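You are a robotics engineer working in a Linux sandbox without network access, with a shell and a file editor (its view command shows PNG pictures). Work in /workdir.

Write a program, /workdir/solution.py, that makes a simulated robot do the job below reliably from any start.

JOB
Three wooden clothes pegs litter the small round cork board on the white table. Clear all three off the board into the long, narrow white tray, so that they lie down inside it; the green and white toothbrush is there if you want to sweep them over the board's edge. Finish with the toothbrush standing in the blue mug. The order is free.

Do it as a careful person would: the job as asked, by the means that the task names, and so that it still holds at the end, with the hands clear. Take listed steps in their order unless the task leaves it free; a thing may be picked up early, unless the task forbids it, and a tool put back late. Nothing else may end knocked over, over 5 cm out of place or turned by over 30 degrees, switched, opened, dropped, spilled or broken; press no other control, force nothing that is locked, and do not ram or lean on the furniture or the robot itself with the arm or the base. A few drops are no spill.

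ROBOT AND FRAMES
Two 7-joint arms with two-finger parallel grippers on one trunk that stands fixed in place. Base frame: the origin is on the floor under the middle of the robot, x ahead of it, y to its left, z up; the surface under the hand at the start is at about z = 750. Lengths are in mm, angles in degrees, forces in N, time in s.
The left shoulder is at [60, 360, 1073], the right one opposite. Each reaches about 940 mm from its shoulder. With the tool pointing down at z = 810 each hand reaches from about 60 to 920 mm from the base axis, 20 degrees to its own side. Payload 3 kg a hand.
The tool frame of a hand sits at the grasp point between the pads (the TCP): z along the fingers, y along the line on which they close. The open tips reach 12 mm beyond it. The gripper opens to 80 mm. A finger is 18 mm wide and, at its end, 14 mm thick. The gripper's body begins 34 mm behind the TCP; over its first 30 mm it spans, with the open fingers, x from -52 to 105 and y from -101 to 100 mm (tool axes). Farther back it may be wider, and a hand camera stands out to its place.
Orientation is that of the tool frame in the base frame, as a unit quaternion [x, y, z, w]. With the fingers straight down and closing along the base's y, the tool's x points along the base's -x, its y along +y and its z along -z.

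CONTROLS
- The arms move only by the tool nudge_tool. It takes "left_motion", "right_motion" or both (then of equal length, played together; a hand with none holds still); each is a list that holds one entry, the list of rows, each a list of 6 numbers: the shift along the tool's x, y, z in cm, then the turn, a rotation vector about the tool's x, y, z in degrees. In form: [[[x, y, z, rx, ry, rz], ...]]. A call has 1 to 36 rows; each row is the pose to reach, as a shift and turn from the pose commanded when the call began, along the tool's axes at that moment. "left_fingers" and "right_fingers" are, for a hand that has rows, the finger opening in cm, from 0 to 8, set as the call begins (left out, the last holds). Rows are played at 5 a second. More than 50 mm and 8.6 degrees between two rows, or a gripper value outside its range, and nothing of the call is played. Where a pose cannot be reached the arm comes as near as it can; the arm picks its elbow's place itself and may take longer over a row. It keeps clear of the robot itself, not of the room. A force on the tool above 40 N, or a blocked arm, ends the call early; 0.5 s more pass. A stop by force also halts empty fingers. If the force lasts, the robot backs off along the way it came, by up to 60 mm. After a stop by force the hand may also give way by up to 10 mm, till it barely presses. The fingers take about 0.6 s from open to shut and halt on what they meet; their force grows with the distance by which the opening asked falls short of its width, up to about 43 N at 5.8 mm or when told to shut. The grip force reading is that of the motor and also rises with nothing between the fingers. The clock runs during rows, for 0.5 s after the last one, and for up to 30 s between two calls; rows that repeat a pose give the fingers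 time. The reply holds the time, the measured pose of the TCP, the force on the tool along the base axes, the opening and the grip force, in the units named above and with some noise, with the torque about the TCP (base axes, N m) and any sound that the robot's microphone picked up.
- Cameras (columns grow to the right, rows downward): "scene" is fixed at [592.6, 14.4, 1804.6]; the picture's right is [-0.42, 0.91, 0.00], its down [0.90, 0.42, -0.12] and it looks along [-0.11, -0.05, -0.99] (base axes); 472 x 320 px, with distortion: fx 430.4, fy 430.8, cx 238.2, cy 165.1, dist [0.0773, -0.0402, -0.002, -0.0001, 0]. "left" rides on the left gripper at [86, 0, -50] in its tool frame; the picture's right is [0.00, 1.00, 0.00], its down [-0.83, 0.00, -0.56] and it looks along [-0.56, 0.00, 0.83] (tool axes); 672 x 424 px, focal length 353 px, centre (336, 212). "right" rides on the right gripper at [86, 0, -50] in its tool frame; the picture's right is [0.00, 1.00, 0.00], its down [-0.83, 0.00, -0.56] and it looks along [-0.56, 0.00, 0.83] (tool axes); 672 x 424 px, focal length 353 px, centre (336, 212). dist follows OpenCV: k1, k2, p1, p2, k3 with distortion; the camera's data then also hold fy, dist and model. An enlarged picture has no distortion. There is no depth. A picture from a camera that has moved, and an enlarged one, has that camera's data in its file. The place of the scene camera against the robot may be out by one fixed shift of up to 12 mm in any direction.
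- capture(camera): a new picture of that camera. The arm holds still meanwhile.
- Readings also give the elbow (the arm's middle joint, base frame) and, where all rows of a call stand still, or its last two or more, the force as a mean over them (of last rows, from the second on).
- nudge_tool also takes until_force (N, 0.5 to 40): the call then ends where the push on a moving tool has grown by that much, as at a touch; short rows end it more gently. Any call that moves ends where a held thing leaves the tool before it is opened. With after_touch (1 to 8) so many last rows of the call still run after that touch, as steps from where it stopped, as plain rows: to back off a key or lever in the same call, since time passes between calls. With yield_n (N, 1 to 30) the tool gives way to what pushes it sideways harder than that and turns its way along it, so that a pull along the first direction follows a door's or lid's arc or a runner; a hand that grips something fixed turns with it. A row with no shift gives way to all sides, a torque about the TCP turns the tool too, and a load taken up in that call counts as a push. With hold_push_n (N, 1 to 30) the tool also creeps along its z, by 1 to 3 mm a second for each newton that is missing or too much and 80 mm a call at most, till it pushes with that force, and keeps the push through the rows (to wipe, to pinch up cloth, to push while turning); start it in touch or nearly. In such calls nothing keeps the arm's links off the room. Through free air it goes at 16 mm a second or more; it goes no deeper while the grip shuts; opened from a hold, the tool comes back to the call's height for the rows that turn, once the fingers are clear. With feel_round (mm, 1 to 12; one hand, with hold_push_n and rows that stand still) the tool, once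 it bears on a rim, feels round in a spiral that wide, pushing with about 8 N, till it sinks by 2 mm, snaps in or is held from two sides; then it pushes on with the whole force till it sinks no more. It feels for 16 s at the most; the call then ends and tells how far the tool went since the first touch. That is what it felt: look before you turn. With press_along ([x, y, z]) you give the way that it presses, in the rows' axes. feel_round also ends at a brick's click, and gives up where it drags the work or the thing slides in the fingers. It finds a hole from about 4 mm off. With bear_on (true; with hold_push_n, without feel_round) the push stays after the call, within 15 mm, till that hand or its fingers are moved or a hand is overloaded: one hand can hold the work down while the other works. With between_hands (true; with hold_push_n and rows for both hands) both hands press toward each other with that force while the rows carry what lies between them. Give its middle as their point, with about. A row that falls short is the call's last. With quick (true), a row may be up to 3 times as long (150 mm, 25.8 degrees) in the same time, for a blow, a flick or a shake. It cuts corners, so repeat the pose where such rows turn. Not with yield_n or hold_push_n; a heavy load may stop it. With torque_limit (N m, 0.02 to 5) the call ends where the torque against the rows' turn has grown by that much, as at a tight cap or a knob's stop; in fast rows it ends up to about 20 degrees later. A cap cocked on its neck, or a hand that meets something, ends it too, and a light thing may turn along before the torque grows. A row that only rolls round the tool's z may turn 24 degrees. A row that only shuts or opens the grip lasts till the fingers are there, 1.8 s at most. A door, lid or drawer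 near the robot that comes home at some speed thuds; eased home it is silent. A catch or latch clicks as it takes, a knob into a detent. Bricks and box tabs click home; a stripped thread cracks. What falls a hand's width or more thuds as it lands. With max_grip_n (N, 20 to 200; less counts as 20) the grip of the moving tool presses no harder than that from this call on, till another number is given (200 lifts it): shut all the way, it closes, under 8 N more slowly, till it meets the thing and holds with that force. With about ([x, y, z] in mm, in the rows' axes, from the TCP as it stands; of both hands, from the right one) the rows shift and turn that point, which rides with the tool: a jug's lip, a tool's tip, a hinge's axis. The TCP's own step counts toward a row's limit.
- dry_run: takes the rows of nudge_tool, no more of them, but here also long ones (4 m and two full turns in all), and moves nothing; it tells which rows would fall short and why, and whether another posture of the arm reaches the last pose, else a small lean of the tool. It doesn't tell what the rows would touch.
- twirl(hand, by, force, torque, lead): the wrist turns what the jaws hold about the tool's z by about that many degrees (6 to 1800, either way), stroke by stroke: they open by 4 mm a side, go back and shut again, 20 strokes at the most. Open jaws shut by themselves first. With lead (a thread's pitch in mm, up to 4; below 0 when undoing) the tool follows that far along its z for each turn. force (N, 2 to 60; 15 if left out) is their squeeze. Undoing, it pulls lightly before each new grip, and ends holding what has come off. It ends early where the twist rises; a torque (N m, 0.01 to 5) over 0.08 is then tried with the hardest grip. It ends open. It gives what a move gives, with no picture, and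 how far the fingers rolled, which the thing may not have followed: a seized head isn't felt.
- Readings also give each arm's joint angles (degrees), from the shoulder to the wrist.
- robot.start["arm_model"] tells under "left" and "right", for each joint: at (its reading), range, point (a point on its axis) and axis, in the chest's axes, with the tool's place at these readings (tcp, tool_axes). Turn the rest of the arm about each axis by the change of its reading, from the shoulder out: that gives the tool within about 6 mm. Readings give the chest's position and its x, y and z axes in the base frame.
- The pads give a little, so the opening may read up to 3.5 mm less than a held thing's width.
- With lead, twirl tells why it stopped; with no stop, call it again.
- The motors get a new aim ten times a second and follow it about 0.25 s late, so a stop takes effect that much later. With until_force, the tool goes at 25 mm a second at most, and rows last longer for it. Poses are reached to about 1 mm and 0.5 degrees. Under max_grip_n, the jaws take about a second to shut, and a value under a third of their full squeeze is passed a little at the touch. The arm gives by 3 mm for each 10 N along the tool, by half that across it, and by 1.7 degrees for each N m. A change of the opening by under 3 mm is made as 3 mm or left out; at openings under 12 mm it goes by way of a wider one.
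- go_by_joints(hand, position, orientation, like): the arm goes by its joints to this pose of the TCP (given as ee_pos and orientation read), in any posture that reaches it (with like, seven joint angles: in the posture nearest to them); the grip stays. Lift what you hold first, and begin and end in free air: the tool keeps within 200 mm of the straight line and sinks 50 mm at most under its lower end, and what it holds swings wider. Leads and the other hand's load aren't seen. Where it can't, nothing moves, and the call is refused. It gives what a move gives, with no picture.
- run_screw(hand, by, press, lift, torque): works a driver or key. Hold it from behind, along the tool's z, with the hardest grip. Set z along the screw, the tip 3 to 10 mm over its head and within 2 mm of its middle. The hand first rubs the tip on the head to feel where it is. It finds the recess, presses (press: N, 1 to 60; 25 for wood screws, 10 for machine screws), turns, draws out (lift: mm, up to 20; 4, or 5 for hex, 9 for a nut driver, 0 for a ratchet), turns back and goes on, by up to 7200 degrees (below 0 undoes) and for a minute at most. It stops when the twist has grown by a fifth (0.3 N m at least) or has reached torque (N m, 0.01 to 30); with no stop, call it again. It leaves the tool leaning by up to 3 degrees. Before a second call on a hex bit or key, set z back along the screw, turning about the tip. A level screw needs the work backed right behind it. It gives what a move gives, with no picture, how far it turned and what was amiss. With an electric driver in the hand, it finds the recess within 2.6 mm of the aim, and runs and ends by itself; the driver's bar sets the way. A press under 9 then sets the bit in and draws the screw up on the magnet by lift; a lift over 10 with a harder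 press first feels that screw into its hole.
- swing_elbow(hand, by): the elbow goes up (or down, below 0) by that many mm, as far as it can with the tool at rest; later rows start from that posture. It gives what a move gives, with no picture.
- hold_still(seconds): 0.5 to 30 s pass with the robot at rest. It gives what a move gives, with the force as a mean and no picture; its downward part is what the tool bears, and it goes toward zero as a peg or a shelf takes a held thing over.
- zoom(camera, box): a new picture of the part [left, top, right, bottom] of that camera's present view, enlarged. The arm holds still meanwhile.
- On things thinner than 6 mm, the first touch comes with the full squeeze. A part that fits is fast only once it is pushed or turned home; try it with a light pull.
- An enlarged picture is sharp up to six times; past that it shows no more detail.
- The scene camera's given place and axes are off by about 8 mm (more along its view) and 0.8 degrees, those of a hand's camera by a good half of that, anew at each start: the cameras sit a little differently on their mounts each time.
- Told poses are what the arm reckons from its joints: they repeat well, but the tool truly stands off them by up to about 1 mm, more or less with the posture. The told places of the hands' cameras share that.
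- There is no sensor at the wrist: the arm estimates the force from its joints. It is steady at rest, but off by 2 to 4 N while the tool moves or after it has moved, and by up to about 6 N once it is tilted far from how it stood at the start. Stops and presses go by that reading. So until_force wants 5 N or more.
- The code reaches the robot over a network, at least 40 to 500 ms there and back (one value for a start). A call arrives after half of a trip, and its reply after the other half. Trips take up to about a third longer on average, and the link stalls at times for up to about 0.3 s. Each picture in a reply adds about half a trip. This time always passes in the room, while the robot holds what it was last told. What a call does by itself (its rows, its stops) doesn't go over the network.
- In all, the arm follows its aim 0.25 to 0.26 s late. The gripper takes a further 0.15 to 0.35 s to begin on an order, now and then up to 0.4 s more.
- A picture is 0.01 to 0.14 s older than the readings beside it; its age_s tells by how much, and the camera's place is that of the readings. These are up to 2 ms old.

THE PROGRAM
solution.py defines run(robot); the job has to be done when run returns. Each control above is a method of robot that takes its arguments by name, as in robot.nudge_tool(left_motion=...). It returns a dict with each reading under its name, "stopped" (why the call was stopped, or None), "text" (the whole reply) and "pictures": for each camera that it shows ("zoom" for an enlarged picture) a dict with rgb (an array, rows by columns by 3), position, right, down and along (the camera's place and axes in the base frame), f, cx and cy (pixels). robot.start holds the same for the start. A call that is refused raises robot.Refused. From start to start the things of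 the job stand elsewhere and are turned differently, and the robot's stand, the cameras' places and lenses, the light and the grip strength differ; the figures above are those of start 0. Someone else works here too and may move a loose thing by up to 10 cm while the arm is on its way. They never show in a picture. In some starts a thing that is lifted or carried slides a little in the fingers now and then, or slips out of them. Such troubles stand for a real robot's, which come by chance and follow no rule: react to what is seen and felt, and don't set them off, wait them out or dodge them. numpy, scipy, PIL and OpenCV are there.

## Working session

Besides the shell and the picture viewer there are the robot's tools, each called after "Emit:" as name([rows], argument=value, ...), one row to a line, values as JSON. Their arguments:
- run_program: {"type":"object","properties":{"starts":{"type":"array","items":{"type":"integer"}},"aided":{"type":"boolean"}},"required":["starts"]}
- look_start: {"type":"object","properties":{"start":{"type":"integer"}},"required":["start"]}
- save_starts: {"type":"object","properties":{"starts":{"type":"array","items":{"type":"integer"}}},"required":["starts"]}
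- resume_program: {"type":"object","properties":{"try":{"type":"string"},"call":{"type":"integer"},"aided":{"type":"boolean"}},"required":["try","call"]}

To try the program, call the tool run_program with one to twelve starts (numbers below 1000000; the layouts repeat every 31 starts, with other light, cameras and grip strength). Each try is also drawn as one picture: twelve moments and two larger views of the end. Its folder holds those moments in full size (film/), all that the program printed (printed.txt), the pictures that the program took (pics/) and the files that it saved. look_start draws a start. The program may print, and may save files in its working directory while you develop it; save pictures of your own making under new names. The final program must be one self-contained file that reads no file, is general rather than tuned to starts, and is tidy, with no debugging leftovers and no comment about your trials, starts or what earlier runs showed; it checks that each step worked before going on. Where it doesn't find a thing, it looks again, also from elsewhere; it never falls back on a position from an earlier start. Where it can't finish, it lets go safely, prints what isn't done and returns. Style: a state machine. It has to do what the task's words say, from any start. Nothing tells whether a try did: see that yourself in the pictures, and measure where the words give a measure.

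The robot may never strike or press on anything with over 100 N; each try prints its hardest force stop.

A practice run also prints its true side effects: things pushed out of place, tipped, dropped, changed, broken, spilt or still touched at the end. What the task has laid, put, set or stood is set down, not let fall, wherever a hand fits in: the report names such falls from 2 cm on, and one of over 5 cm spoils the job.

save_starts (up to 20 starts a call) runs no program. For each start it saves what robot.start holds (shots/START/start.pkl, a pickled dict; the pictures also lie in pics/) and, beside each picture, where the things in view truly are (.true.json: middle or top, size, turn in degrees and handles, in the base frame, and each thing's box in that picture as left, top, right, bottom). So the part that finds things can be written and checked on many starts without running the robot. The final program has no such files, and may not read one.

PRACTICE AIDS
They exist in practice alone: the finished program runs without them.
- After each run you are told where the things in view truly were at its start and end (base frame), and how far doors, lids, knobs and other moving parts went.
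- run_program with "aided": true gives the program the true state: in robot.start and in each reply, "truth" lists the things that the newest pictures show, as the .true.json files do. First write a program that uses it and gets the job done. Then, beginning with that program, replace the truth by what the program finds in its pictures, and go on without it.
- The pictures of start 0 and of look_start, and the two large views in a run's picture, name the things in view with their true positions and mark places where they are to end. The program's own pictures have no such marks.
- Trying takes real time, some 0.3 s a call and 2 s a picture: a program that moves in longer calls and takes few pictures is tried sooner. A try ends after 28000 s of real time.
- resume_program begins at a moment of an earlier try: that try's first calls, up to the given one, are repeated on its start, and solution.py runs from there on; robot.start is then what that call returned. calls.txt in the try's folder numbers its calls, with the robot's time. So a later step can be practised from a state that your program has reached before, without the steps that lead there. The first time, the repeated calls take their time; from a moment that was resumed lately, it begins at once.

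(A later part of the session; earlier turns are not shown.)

Emit:
run_program(starts=[20,21,22,23,24,25,27,29,43,32,34,61])

```text
start 20: the program ran to its end; ended at 378 s after 207 calls; force stops 0; side effects: none; picture: runs/011_start20/film.png
truly, at the start (base frame, mm): clothes peg middle [587.0, 88.0, 784.0], turned 52.0 degrees; drip tray middle [621.0, 171.0, 761.0], turned 53.0 degrees; clothes peg middle [543.0, 123.0, 784.0], turned 52.0 degrees; clothes peg middle [565.0, 106.0, 784.0], turned 52.0 degrees; old toothbrush middle [420.0, 48.0, 758.0], turned 145.0 degrees; mug middle [691.0, -145.0, 797.0], turned -6.0 degrees; spray bottle trigger middle [630.0, -245.0, 975.0], turned to -0.0 degrees (shut 0.0, open 20.0); spray bottle middle [665.0, -257.0, 885.0], turned -20.0 degrees; coaster middle [559.0, 107.0, 776.0], turned 52.0 degrees; measuring jug middle [670.0, -412.0, 822.0], turned -90.0 degrees
truly, at the end (base frame, mm): clothes peg middle [640.0, 176.0, 758.0], turned 53.0 degrees; drip tray middle [621.0, 171.0, 761.0], turned 53.0 degrees; clothes peg middle [617.0, 198.0, 758.0], turned 53.0 degrees; clothes peg middle [631.0, 187.0, 758.0], turned 53.0 degrees; old toothbrush middle [659.0, -157.0, 837.0], turned -134.0 degrees; mug middle [691.0, -145.0, 797.0], turned -6.0 degrees; spray bottle trigger middle [630.0, -245.0, 975.0], turned to -0.0 degrees (shut 0.0, open 20.0); spray bottle middle [665.0, -257.0, 885.0], turned -20.0 degrees; measuring jug middle [670.0, -412.0, 822.0], turned -90.0 degrees
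truly, parts that move: spray bottle trigger turns from 0 (shut) to 20 (open) degrees: -0 at the start, -0 to -0 on the way, -0 at the end; blue cold water paddle turns from 0 (shut) to 20 (open) degrees: -0 at the start, -0 to -0 on the way, -0 at the end
Not done: the toothbrush was not seen standing in the mug.

start 21: the program ran to its end; ended at 228 s after 120 calls; force stops 0; side effects: none; picture: runs/011_start21/film.png
truly, at the start (base frame, mm): clothes peg middle [668.0, 151.0, 784.0], turned 162.0 degrees; drip tray middle [578.0, 156.0, 761.0], turned 163.0 degrees; clothes peg middle [650.0, 98.0, 784.0], turned 162.0 degrees; clothes peg middle [659.0, 124.0, 784.0], turned 162.0 degrees; old toothbrush middle [409.0, -174.0, 758.0], turned 110.0 degrees; mug middle [689.0, -46.0, 797.0], turned 103.0 degrees; blue cold water paddle middle [850.0, 348.0, 950.0], turned to -0.0 degrees (shut 0.0, open 20.0); red hot water paddle middle [854.0, 451.0, 950.0], turned to -0.0 degrees (shut 0.0, open 20.0); spray bottle middle [537.0, -370.0, 885.0], turned -20.0 degrees; coaster middle [659.0, 118.0, 776.0], turned 161.0 degrees
truly, at the end (base frame, mm): clothes peg middle [568.0, 172.0, 758.0], turned 163.0 degrees; drip tray middle [578.0, 155.0, 761.0], turned 163.0 degrees; clothes peg middle [555.0, 143.0, 758.0], turned 163.0 degrees; clothes peg middle [561.0, 158.0, 758.0], turned 163.0 degrees; old toothbrush middle [698.0, -43.0, 837.0], turned 75.0 degrees; mug middle [689.0, -46.0, 797.0], turned 103.0 degrees; spray bottle trigger middle [502.0, -358.0, 975.0], turned to -0.0 degrees (shut 0.0, open 20.0); spray bottle middle [537.0, -370.0, 885.0], turned -20.0 degrees; measuring jug middle [542.0, -525.0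, 822.0], turned -90.0 degrees; blue cold water paddle middle [850.0, 348.0, 950.0], turned to -0.0 degrees (shut 0.0, open 20.0)
truly, parts that move: blue cold water paddle turns from 0 (shut) to 20 (open) degrees: -0 at the start, -0 to -0 on the way, -0 at the end; red hot water paddle turns from 0 (shut) to 20 (open) degrees: -0 at the start, -0 to -0 on the way, -0 at the end; spray bottle trigger turns from 0 (shut) to 20 (open) degrees: -0 at the start, -0 to -0 on the way, -0 at the end

start 22: the program ran to its end; ended at 237 s after 146 calls; force stops 0; side effects: none; picture: runs/011_start22/film.png
truly, at the start (base frame, mm): clothes peg middle [434.0, 186.0, 784.0], turned -91.0 degrees; drip tray middle [457.0, 100.0, 761.0], turned -90.0 degrees; clothes peg middle [490.0, 186.0, 784.0], turned -91.0 degrees; clothes peg middle [462.0, 186.0, 784.0], turned -91.0 degrees; old toothbrush middle [420.0, -110.0, 758.0], turned 56.0 degrees; mug middle [624.0, 40.0, 797.0], turned -104.0 degrees; spray bottle middle [524.0, -320.0, 885.0], turned -20.0 degrees; coaster middle [468.0, 188.0, 776.0], turned -91.0 degrees
truly, at the end (base frame, mm): clothes peg middle [440.0, 91.0, 758.0], turned -88.0 degrees; drip tray middle [457.0, 99.0, 761.0], turned -90.0 degrees; clothes peg middle [476.0, 82.0, 758.0], turned -90.0 degrees; clothes peg middle [458.0, 83.0, 758.0], turned -91.0 degrees; old toothbrush middle [627.0, 38.0, 838.0], turned -91.0 degrees; mug middle [624.0, 40.0, 797.0], turned -104.0 degrees; spray bottle trigger middle [489.0, -308.0, 975.0], turned to -0.0 degrees (shut 0.0, open 20.0); spray bottle middle [524.0, -320.0, 885.0], turned -20.0 degrees; measuring jug middle [528.0, -475.0, 822.0],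 turned -90.0 degrees; coaster middle [468.0, 192.0, 776.0], turned -90.0 degrees
truly, parts that move: spray bottle trigger turns from 0 (shut) to 20 (open) degrees: -0 at the start, -0 to -0 on the way, -0 at the end

start 23: the program ran to its end; ended at 167 s after 119 calls; force stops 0; side effects: none; picture: runs/011_start23/film.png
truly, at the start (base frame, mm): clothes peg middle [476.0, 304.0, 784.0], turned -91.0 degrees; drip tray middle [499.0, 218.0, 761.0], turned -90.0 degrees; clothes peg middle [532.0, 304.0, 784.0], turned -91.0 degrees; clothes peg middle [504.0, 304.0, 784.0], turned -91.0 degrees; old toothbrush middle [294.0, 129.0, 758.0], turned -60.0 degrees; mug middle [614.0, 130.0, 797.0], turned 70.0 degrees; spray bottle middle [565.0, -202.0, 885.0], turned -20.0 degrees; coaster middle [510.0, 306.0, 776.0], turned -91.0 degrees; blue cold water paddle middle [800.0, 348.0, 950.0], turned to -0.0 degrees (shut 0.0, open 20.0); red hot water paddle middle [804.0, 450.0, 950.0], turned to -0.0 degrees (shut 0.0, open 20.0)
truly, at the end (base frame, mm): clothes peg middle [488.0, 208.0, 758.0], turned -90.0 degrees; drip tray middle [499.0, 217.0, 761.0], turned -90.0 degrees; clothes peg middle [518.0, 200.0, 758.0], turned -90.0 degrees; clothes peg middle [503.0, 196.0, 758.0], turned -90.0 degrees; old toothbrush middle [615.0, 86.0, 848.0], turned -74.0 degrees; mug middle [614.0, 130.0, 797.0], turned 70.0 degrees; spray bottle trigger middle [530.0, -190.0, 975.0], turned to -0.0 degrees (shut 0.0, open 20.0); measuring jug middle [570.0, -357.0, 822.0], turned -90.0 degrees; spray bottle middle [565.0, -202.0, 885.0], turned -20.0 degrees; coaster middle [510.0, 315.0, 776.0], turned -91.0 degrees; dispenser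 plug middle [720.0, -625.0, 930.0], turned 180.0 degrees
truly, parts that move: blue cold water paddle turns from 0 (shut) to 20 (open) degrees: -0 at the start, -0 to -0 on the way, -0 at the end; red hot water paddle turns from 0 (shut) to 20 (open) degrees: -0 at the start, -0 to -0 on the way, -0 at the end; spray bottle trigger turns from 0 (shut) to 20 (open) degrees: -0 at the start, -0 to -0 on the way, -0 at the end

start 24: the program ran to its end; ended at 172 s after 119 calls; force stops 0; side effects: none; picture: runs/011_start24/film.png
truly, at the start (base frame, mm): clothes peg middle [568.0, 128.0, 784.0], turned -3.0 degrees; drip tray middle [655.0, 146.0, 761.0], turned -2.0 degrees; clothes peg middle [571.0, 184.0, 784.0], turned -3.0 degrees; clothes peg middle [569.0, 156.0, 784.0], turned -3.0 degrees; old toothbrush middle [406.0, -4.0, 758.0], turned -111.0 degrees; mug middle [708.0, 39.0, 797.0], turned 178.0 degrees; spray bottle trigger middle [630.0, -260.0, 975.0], turned to -0.0 degrees (shut 0.0, open 20.0); spray bottle middle [665.0, -272.0, 885.0], turned -20.0 degrees; measuring jug middle [670.0, -427.0, 822.0], turned -90.0 degrees; coaster middle [567.0, 162.0, 776.0], turned -3.0 degrees
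truly, at the end (base frame, mm): clothes peg middle [668.0, 129.0, 758.0], turned -2.0 degrees; drip tray middle [655.0, 146.0, 761.0], turned -2.0 degrees; clothes peg middle [674.0, 163.0, 758.0], turned -2.0 degrees; clothes peg middle [674.0, 145.0, 758.0], turned -2.0 degrees; old toothbrush middle [729.0, 19.0, 838.0], turned -76.0 degrees; mug middle [708.0, 39.0, 797.0], turned 178.0 degrees; spray bottle trigger middle [630.0, -260.0, 975.0], turned to -0.0 degrees (shut 0.0, open 20.0); spray bottle middle [665.0, -272.0, 885.0], turned -20.0 degrees; measuring jug middle [670.0, -427.0, 822.0], turned -90.0 degrees
truly, parts that move: spray bottle trigger turns from 0 (shut) to 20 (open) degrees: -0 at the start, -0 to -0 on the way, -0 at the end; blue cold water paddle turns from 0 (shut) to 20 (open) degrees: -0 at the start, -0 to -0 on the way, -0 at the end; red hot water paddle turns from 0 (shut) to 20 (open) degrees: -0 at the start, -0 to -0 on the way, -0 at the end

start 25: the program ran to its end; ended at 242 s after 142 calls; force stops 0; side effects: none; picture: runs/011_start25/film.png
truly, at the start (base frame, mm): clothes peg middle [574.0, 159.0, 784.0], turned 68.0 degrees; drip tray middle [585.0, 248.0, 761.0], turned 69.0 degrees; clothes peg middle [522.0, 180.0, 784.0], turned 68.0 degrees; clothes peg middle [548.0, 169.0, 784.0], turned 68.0 degrees; old toothbrush middle [512.0, -65.0, 758.0], turned -109.0 degrees; mug middle [621.0, -181.0, 797.0], turned -102.0 degrees; spray bottle trigger middle [644.0, -308.0, 975.0], turned to -0.0 degrees (shut 0.0, open 20.0); blue cold water paddle middle [850.0, 398.0, 950.0], turned to -0.0 degrees (shut 0.0, open 20.0); red hot water paddle middle [854.0, 500.0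, 950.0], turned to -0.0 degrees (shut 0.0, open 20.0); dry dropping middle [711.0, 378.0, 752.0], turned -35.0 degrees; coaster middle [542.0, 169.0, 776.0], turned 68.0 degrees; spray bottle middle [679.0, -320.0, 885.0], turned -20.0 degrees; water dispenser middle [990.0, 447.0, 942.0], turned -92.0 degrees
truly, at the end (base frame, mm): clothes peg middle [610.0, 276.0, 758.0], turned 77.0 degrees; drip tray middle [585.0, 247.0, 761.0], turned 69.0 degrees; clothes peg middle [574.0, 272.0, 758.0], turned 70.0 degrees; clothes peg middle [591.0, 274.0, 758.0], turned 72.0 degrees; old toothbrush middle [644.0, -168.0, 838.0], turned -15.0 degrees; mug middle [621.0, -181.0, 797.0], turned -102.0 degrees; spray bottle trigger middle [644.0, -308.0, 975.0], turned to -0.0 degrees (shut 0.0, open 20.0); spray bottle middle [679.0, -320.0, 885.0], turned -20.0 degrees; measuring jug middle [683.0, -475.0, 822.0], turned -90.0 degrees; coaster middle [542.0, 169.0, 776.0], turned 68.0 degrees; dispenser plug middle [770.0, -575.0, 930.0], turned 180.0 degrees
truly, parts that move: spray bottle trigger turns from 0 (shut) to 20 (open) degrees: -0 at the start, -0 to -0 on the way, -0 at the end; blue cold water paddle turns from 0 (shut) to 20 (open) degrees: -0 at the start, -0 to -0 on the way, -0 at the end; red hot water paddle turns from 0 (shut) to 20 (open) degrees: -0 at the start, -0 to -0 on the way, -0 at the end

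start 27: the program ran to its end; ended at 251 s after 126 calls; force stops 0; side effects: none; picture: runs/011_start27/film.png
truly, at the start (base frame, mm): clothes peg middle [626.0, 97.0, 784.0], turned 110.0 degrees; drip tray middle [574.0, 170.0, 761.0], turned 111.0 degrees; clothes peg middle [574.0, 77.0, 784.0], turned 110.0 degrees; clothes peg middle [600.0, 87.0, 784.0], turned 110.0 degrees; old toothbrush middle [415.0, -198.0, 758.0], turned 85.0 degrees; mug middle [650.0, -251.0, 797.0], turned -95.0 degrees; spray bottle trigger middle [494.0, -358.0, 975.0], turned to -0.0 degrees (shut 0.0, open 20.0); spray bottle middle [529.0, -370.0, 885.0], turned -20.0 degrees; blue cold water paddle middle [850.0, 348.0, 950.0], turned to -0.0 degrees (shut 0.0, open 20.0); coaster middle [595.0, 83.0, 776.0], turned 110.0 degrees; measuring jug middle [533.0, -525.0, 822.0], turned -90.0 degrees; red hot water paddle middle [854.0, 450.0, 950.0], turned to -0.0 degrees (shut 0.0, open 20.0)
truly, at the end (base frame, mm): clothes peg middle [575.0, 193.0, 758.0], turned 114.0 degrees; drip tray middle [574.0, 170.0, 761.0], turned 111.0 degrees; clothes peg middle [549.0, 179.0, 758.0], turned 111.0 degrees; clothes peg middle [564.0, 184.0, 758.0], turned 111.0 degrees; old toothbrush middle [637.0, -219.0, 838.0], turned 133.0 degrees; mug middle [650.0, -251.0, 797.0], turned -95.0 degrees; spray bottle trigger middle [494.0, -358.0, 975.0], turned to -0.0 degrees (shut 0.0, open 20.0); spray bottle middle [529.0, -370.0, 885.0], turned -20.0 degrees; measuring jug middle [533.0, -525.0, 822.0], turned -90.0 degrees; blue cold water paddle middle [850.0, 348.0, 950.0], turned to -0.0 degrees (shut 0.0, open 20.0)
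truly, parts that move: spray bottle trigger turns from 0 (shut) to 20 (open) degrees: -0 at the start, -0 to -0 on the way, -0 at the end; blue cold water paddle turns from 0 (shut) to 20 (open) degrees: -0 at the start, -0 to -0 on the way, -0 at the end; red hot water paddle turns from 0 (shut) to 20 (open) degrees: -0 at the start, -0 to -0 on the way, -0 at the end

start 29: the program ran to its end; ended at 217 s after 125 calls; force stops 0; side effects: none; picture: runs/011_start29/film.png
truly, at the start (base frame, mm): clothes peg middle [701.0, 257.0, 784.0], turned -156.0 degrees; drip tray middle [632.0, 200.0, 761.0], turned -155.0 degrees; clothes peg middle [724.0, 206.0, 784.0], turned -156.0 degrees; clothes peg middle [713.0, 232.0, 784.0], turned -156.0 degrees; old toothbrush middle [474.0, -271.0, 758.0], turned -169.0 degrees; mug middle [623.0, -24.0, 797.0], turned 159.0 degrees; spray bottle trigger middle [519.0, -358.0, 975.0], turned to -0.0 degrees (shut 0.0, open 20.0); spray bottle middle [554.0, -370.0, 885.0], turned -20.0 degrees; coaster middle [717.0, 227.0, 776.0], turned -156.0 degrees
truly, at the end (base frame, mm): clothes peg middle [612.0, 207.0, 758.0], turned -153.0 degrees; drip tray middle [632.0, 200.0, 761.0], turned -155.0 degrees; clothes peg middle [623.0, 175.0, 758.0], turned -155.0 degrees; clothes peg middle [609.0, 186.0, 758.0], turned -153.0 degrees; old toothbrush middle [639.0, -50.0, 838.0], turned -88.0 degrees; mug middle [623.0, -24.0, 797.0], turned 159.0 degrees; spray bottle trigger middle [519.0, -358.0, 975.0], turned to -0.0 degrees (shut 0.0, open 20.0); spray bottle middle [554.0, -370.0, 885.0], turned -20.0 degrees; measuring jug middle [559.0, -525.0, 822.0], turned -90.0 degrees
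truly, parts that move: spray bottle trigger turns from 0 (shut) to 20 (open) degrees: -0 at the start, -0 to -0 on the way, -0 at the end; blue cold water paddle turns from 0 (shut) to 20 (open) degrees: -0 at the start, -0 to -0 on the way, -0 at the end; red hot water paddle turns from 0 (shut) to 20 (open) degrees: -0 at the start, -0 to -0 on the way, -0 at the end

start 43: the program ran to its end; ended at 242 s after 145 calls; force stops 0; side effects: none; picture: runs/011_start43/film.png
truly, at the start (base frame, mm): clothes peg middle [486.0, 104.0, 784.0], turned -16.0 degrees; drip tray middle [576.0, 102.0, 761.0], turned -15.0 degrees; clothes peg middle [502.0, 158.0, 784.0], turned -16.0 degrees; clothes peg middle [494.0, 131.0, 784.0], turned -16.0 degrees; old toothbrush middle [447.0, -310.0, 758.0], turned -93.0 degrees; mug middle [670.0, -218.0, 797.0], turned 84.0 degrees; spray bottle trigger middle [641.0, -358.0, 975.0], turned to -0.0 degrees (shut 0.0, open 20.0); blue cold water paddle middle [850.0, 348.0, 950.0], turned to -0.0 degrees (shut 0.0, open 20.0); spray bottle middle [676.0, -370.0, 885.0], turned -20.0 degrees; red hot water paddle middle [854.0, 450.0, 950.0], turned to -0.0 degrees (shut 0.0, open 20.0); dry dropping middle [711.0, 328.0, 752.0], turned -35.0 degrees; coaster middle [493.0, 137.0, 776.0], turned -16.0 degrees; measuring jug middle [681.0, -525.0, 822.0], turned -90.0 degrees; water dispenser middle [990.0, 397.0, 942.0], turned -92.0 degrees
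truly, at the end (base frame, mm): clothes peg middle [586.0, 83.0, 758.0], turned -15.0 degrees; drip tray middle [577.0, 102.0, 761.0], turned -15.0 degrees; clothes peg middle [598.0, 116.0, 758.0], turned -15.0 degrees; clothes peg middle [594.0, 96.0, 758.0], turned -15.0 degrees; old toothbrush middle [683.0, -250.0, 837.0], turned -44.0 degrees; mug middle [670.0, -218.0, 797.0], turned 84.0 degrees; spray bottle trigger middle [641.0, -358.0, 975.0], turned to -0.0 degrees (shut 0.0, open 20.0); spray bottle middle [676.0, -370.0, 885.0], turned -20.0 degrees
truly, parts that move: spray bottle trigger turns from 0 (shut) to 20 (open) degrees: -0 at the start, -0 to -0 on the way, -0 at the end; blue cold water paddle turns from 0 (shut) to 20 (open) degrees: -0 at the start, -0 to -0 on the way, -0 at the end; red hot water paddle turns from 0 (shut) to 20 (open) degrees: -0 at the start, -0 to -0 on the way, -0 at the end

start 32: the program ran to its end; ended at 453 s after 331 calls; force stops 0; side effects: none; picture: runs/011_start32/film.png
truly, at the start (base frame, mm): clothes peg middle [532.0, 187.0, 784.0], turned -93.0 degrees; drip tray middle [552.0, 100.0, 761.0], turned -92.0 degrees; clothes peg middle [588.0, 184.0, 784.0], turned -93.0 degrees; clothes peg middle [560.0, 186.0, 784.0], turned -93.0 degrees; old toothbrush middle [435.0, -134.0, 758.0], turned -41.0 degrees; mug middle [658.0, 38.0, 797.0], turned 86.0 degrees; spray bottle trigger middle [580.0, -206.0, 975.0], turned to -0.0 degrees (shut 0.0, open 20.0); spray bottle middle [615.0, -218.0, 885.0], turned -20.0 degrees; measuring jug middle [620.0, -373.0, 822.0], turned -90.0 degrees; coaster middle [566.0, 188.0, 776.0], turned -93.0 degrees
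truly, at the end (base frame, mm): clothes peg middle [540.0, 84.0, 758.0], turned -92.0 degrees; drip tray middle [552.0, 100.0, 761.0], turned -92.0 degrees; clothes peg middle [570.0, 80.0, 758.0], turned -91.0 degrees; clothes peg middle [554.0, 77.0, 758.0], turned -90.0 degrees; old toothbrush middle [647.0, 3.0, 837.0], turned -119.0 degrees; mug middle [658.0, 38.0, 797.0], turned 86.0 degrees; spray bottle trigger middle [580.0, -206.0, 975.0], turned to -0.0 degrees (shut 0.0, open 20.0); spray bottle middle [615.0, -218.0, 885.0], turned -20.0 degrees; measuring jug middle [620.0, -373.0, 822.0], turned -90.0 degrees; blue cold water paddle middle [850.0, 348.0, 950.0], turned to -0.0 degrees (shut 0.0, open 20.0); coaster middle [566.0, 189.0, 776.0], turned -93.0 degrees
truly, parts that move: spray bottle trigger turns from 0 (shut) to 20 (open) degrees: -0 at the start, -0 to -0 on the way, -0 at the end; red hot water paddle turns from 0 (shut) to 20 (open) degrees: -0 at the start, -0 to -0 on the way, -0 at the end; blue cold water paddle turns from 0 (shut) to 20 (open) degrees: -0 at the start, -0 to -0 on the way, -0 at the end
Not done: the toothbrush was not seen standing in the mug.

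start 34: the program ran to its end; ended at 198 s after 121 calls; force stops 0; side effects: none; picture: runs/011_start34/film.png
truly, at the start (base frame, mm): clothes peg middle [681.0, 270.0, 784.0], turned -148.0 degrees; drip tray middle [621.0, 204.0, 761.0], turned -147.0 degrees; clothes peg middle [711.0, 223.0, 784.0], turned -148.0 degrees; clothes peg middle [696.0, 247.0, 784.0], turned -148.0 degrees; old toothbrush middle [457.0, -43.0, 758.0], turned 31.0 degrees; mug middle [698.0, -19.0, 797.0], turned -5.0 degrees; spray bottle trigger middle [630.0, -155.0, 975.0], turned to -0.0 degrees (shut 0.0, open 20.0); spray bottle middle [665.0, -167.0, 885.0], turned -20.0 degrees; coaster middle [702.0, 243.0, 776.0], turned -148.0 degrees
truly, at the end (base frame, mm): clothes peg middle [601.0, 206.0, 758.0], turned -143.0 degrees; drip tray middle [624.0, 205.0, 761.0], turned -147.0 degrees; clothes peg middle [619.0, 179.0, 758.0], turned -146.0 degrees; clothes peg middle [613.0, 194.0, 758.0], turned -146.0 degrees; old toothbrush middle [699.0, -21.0, 838.0], turned -12.0 degrees; mug middle [698.0, -19.0, 797.0], turned -5.0 degrees; spray bottle trigger middle [630.0, -155.0, 975.0], turned to -0.0 degrees (shut 0.0, open 20.0); measuring jug middle [670.0, -322.0, 822.0], turned -90.0 degrees; spray bottle middle [665.0, -167.0, 885.0], turned -20.0 degrees
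truly, parts that move: spray bottle trigger turns from 0 (shut) to 20 (open) degrees: -0 at the start, -0 to -0 on the way, -0 at the end; blue cold water paddle turns from 0 (shut) to 20 (open) degrees: -0 at the start, -0 to -0 on the way, -0 at the end; red hot water paddle turns from 0 (shut) to 20 (open) degrees: -0 at the start, -0 to -0 on the way, -0 at the end

start 61: the program ran to its end; ended at 345 s after 177 calls; force stops 0; side effects: drip tray was pushed out of place; dropping table6 was pushed out of place; picture: runs/011_start61/film.png
truly, at the start (base frame, mm): clothes peg middle [694.0, -72.0, 784.0], turned 84.0 degrees; drip tray middle [679.0, 16.0, 761.0], turned 85.0 degrees; clothes peg middle [638.0, -67.0, 784.0], turned 84.0 degrees; clothes peg middle [666.0, -70.0, 784.0], turned 84.0 degrees; old toothbrush middle [512.0, -58.0, 758.0], turned 172.0 degrees; mug middle [690.0, -174.0, 797.0], turned 1.0 degrees; spray bottle trigger middle [580.0, -314.0, 975.0], turned to -0.0 degrees (shut 0.0, open 20.0); spray bottle middle [615.0, -326.0, 885.0], turned -20.0 degrees; coaster middle [660.0, -71.0, 776.0], turned 84.0 degrees; dry dropping middle [711.0, 328.0, 752.0], turned -35.0 degrees; measuring jug middle [620.0, -481.0, 822.0], turned -90.0 degrees; red hot water paddle middle [854.0, 450.0, 950.0], turned to -0.0 degrees (shut 0.0, open 20.0)
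truly, at the end (base frame, mm): clothes peg middle [737.0, 9.0, 758.0], turned -64.0 degrees; drip tray middle [739.0, 5.0, 761.0], turned 113.0 degrees; clothes peg middle [721.0, 11.0, 758.0], turned 115.0 degrees; clothes peg middle [760.0, 9.0, 758.0], turned 114.0 degrees; old toothbrush middle [653.0, -168.0, 838.0], turned 165.0 degrees; mug middle [690.0, -174.0, 797.0], turned 1.0 degrees; spray bottle trigger middle [580.0, -314.0, 975.0], turned to -0.0 degrees (shut 0.0, open 20.0); spray bottle middle [615.0, -326.0, 885.0], turned -20.0 degrees; measuring jug middle [620.0, -481.0, 822.0], turned -90.0 degrees; blue cold water paddle middle [850.0, 348.0, 950.0], turned to -0.0 degrees (shut 0.0, open 20.0)
truly, parts that move: spray bottle trigger turns from 0 (shut) to 20 (open) degrees: -0 at the start, -0 to -0 on the way, -0 at the end; red hot water paddle turns from 0 (shut) to 20 (open) degrees: -0 at the start, -0 to -0 on the way, -0 at the end; blue cold water paddle turns from 0 (shut) to 20 (open) degrees: -0 at the start, -0 to -0 on the way, -0 at the end
```

```bash
cd /workdir; ls; ls runs | tail -20; wc -l src/*.py dev/*.py; cat dev/build.sh
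```

```text
__pycache__
dev
pics
runs
shots
solution.py
src
start0
view
010_start1
010_start11
010_start12
010_start14
010_start3
010_start7
010_start8
010_start9
011_start20
011_start21
011_start22
011_start23
011_start24
011_start25
011_start27
011_start29
011_start32
011_start34
011_start43
011_start61
   437 src/a_core.py
   124 src/b_camera.py
   481 src/c_vision.py
   236 src/d_plan.py
   393 src/e_job.py
    67 dev/ba.py
    35 dev/base.py
     6 dev/e.py
    34 dev/ex1.py
    23 dev/ex2.py
    48 dev/ex3.py
    10 dev/f2.py
    12 dev/f3.py
    47 dev/fake.py
    60 dev/fcal.py
    35 dev/fcal2.py
    32 dev/ik0.py
    52 dev/lib.py
    52 dev/logger.py
    15 dev/mont.py
    27 dev/pad.py
    19 dev/pad2.py
    24 dev/rect.py
    12 dev/rel.py
     3 dev/show.py
    13 dev/showlog.py
    20 dev/stub.py
    26 dev/t1.py
    16 dev/t2.py
    23 dev/t_br.py
    17 dev/t_held.py
    11 dev/t_hov.py
     7 dev/t_jug.py
    13 dev/t_peg.py
    28 dev/t_peg2.py
    12 dev/t_sur.py
     8 dev/t_tray.py
    19 dev/tab.py
    21 dev/truth.py
     9 dev/v1.py
    14 dev/v10.py
    12 dev/v11.py
     7 dev/v12.py
    11 dev/v2.py
    19 dev/v3.py
    20 dev/v4.py
    14 dev/v5.py
    27 dev/v6.py
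    12 dev/v7.py
    10 dev/v8.py
     7 dev/v9.py
  2680 total
#!/bin/bash
cd /workdir
case $1 in
stub) cat src/*.py dev/truth.py dev/logger.py dev/stub.py > solution.py;;
log) cat src/*.py dev/logger.py > solution.py;;
final) cat src/*.py > solution.py;;
esac
python -m py_compile solution.py && wc -l solution.py
```

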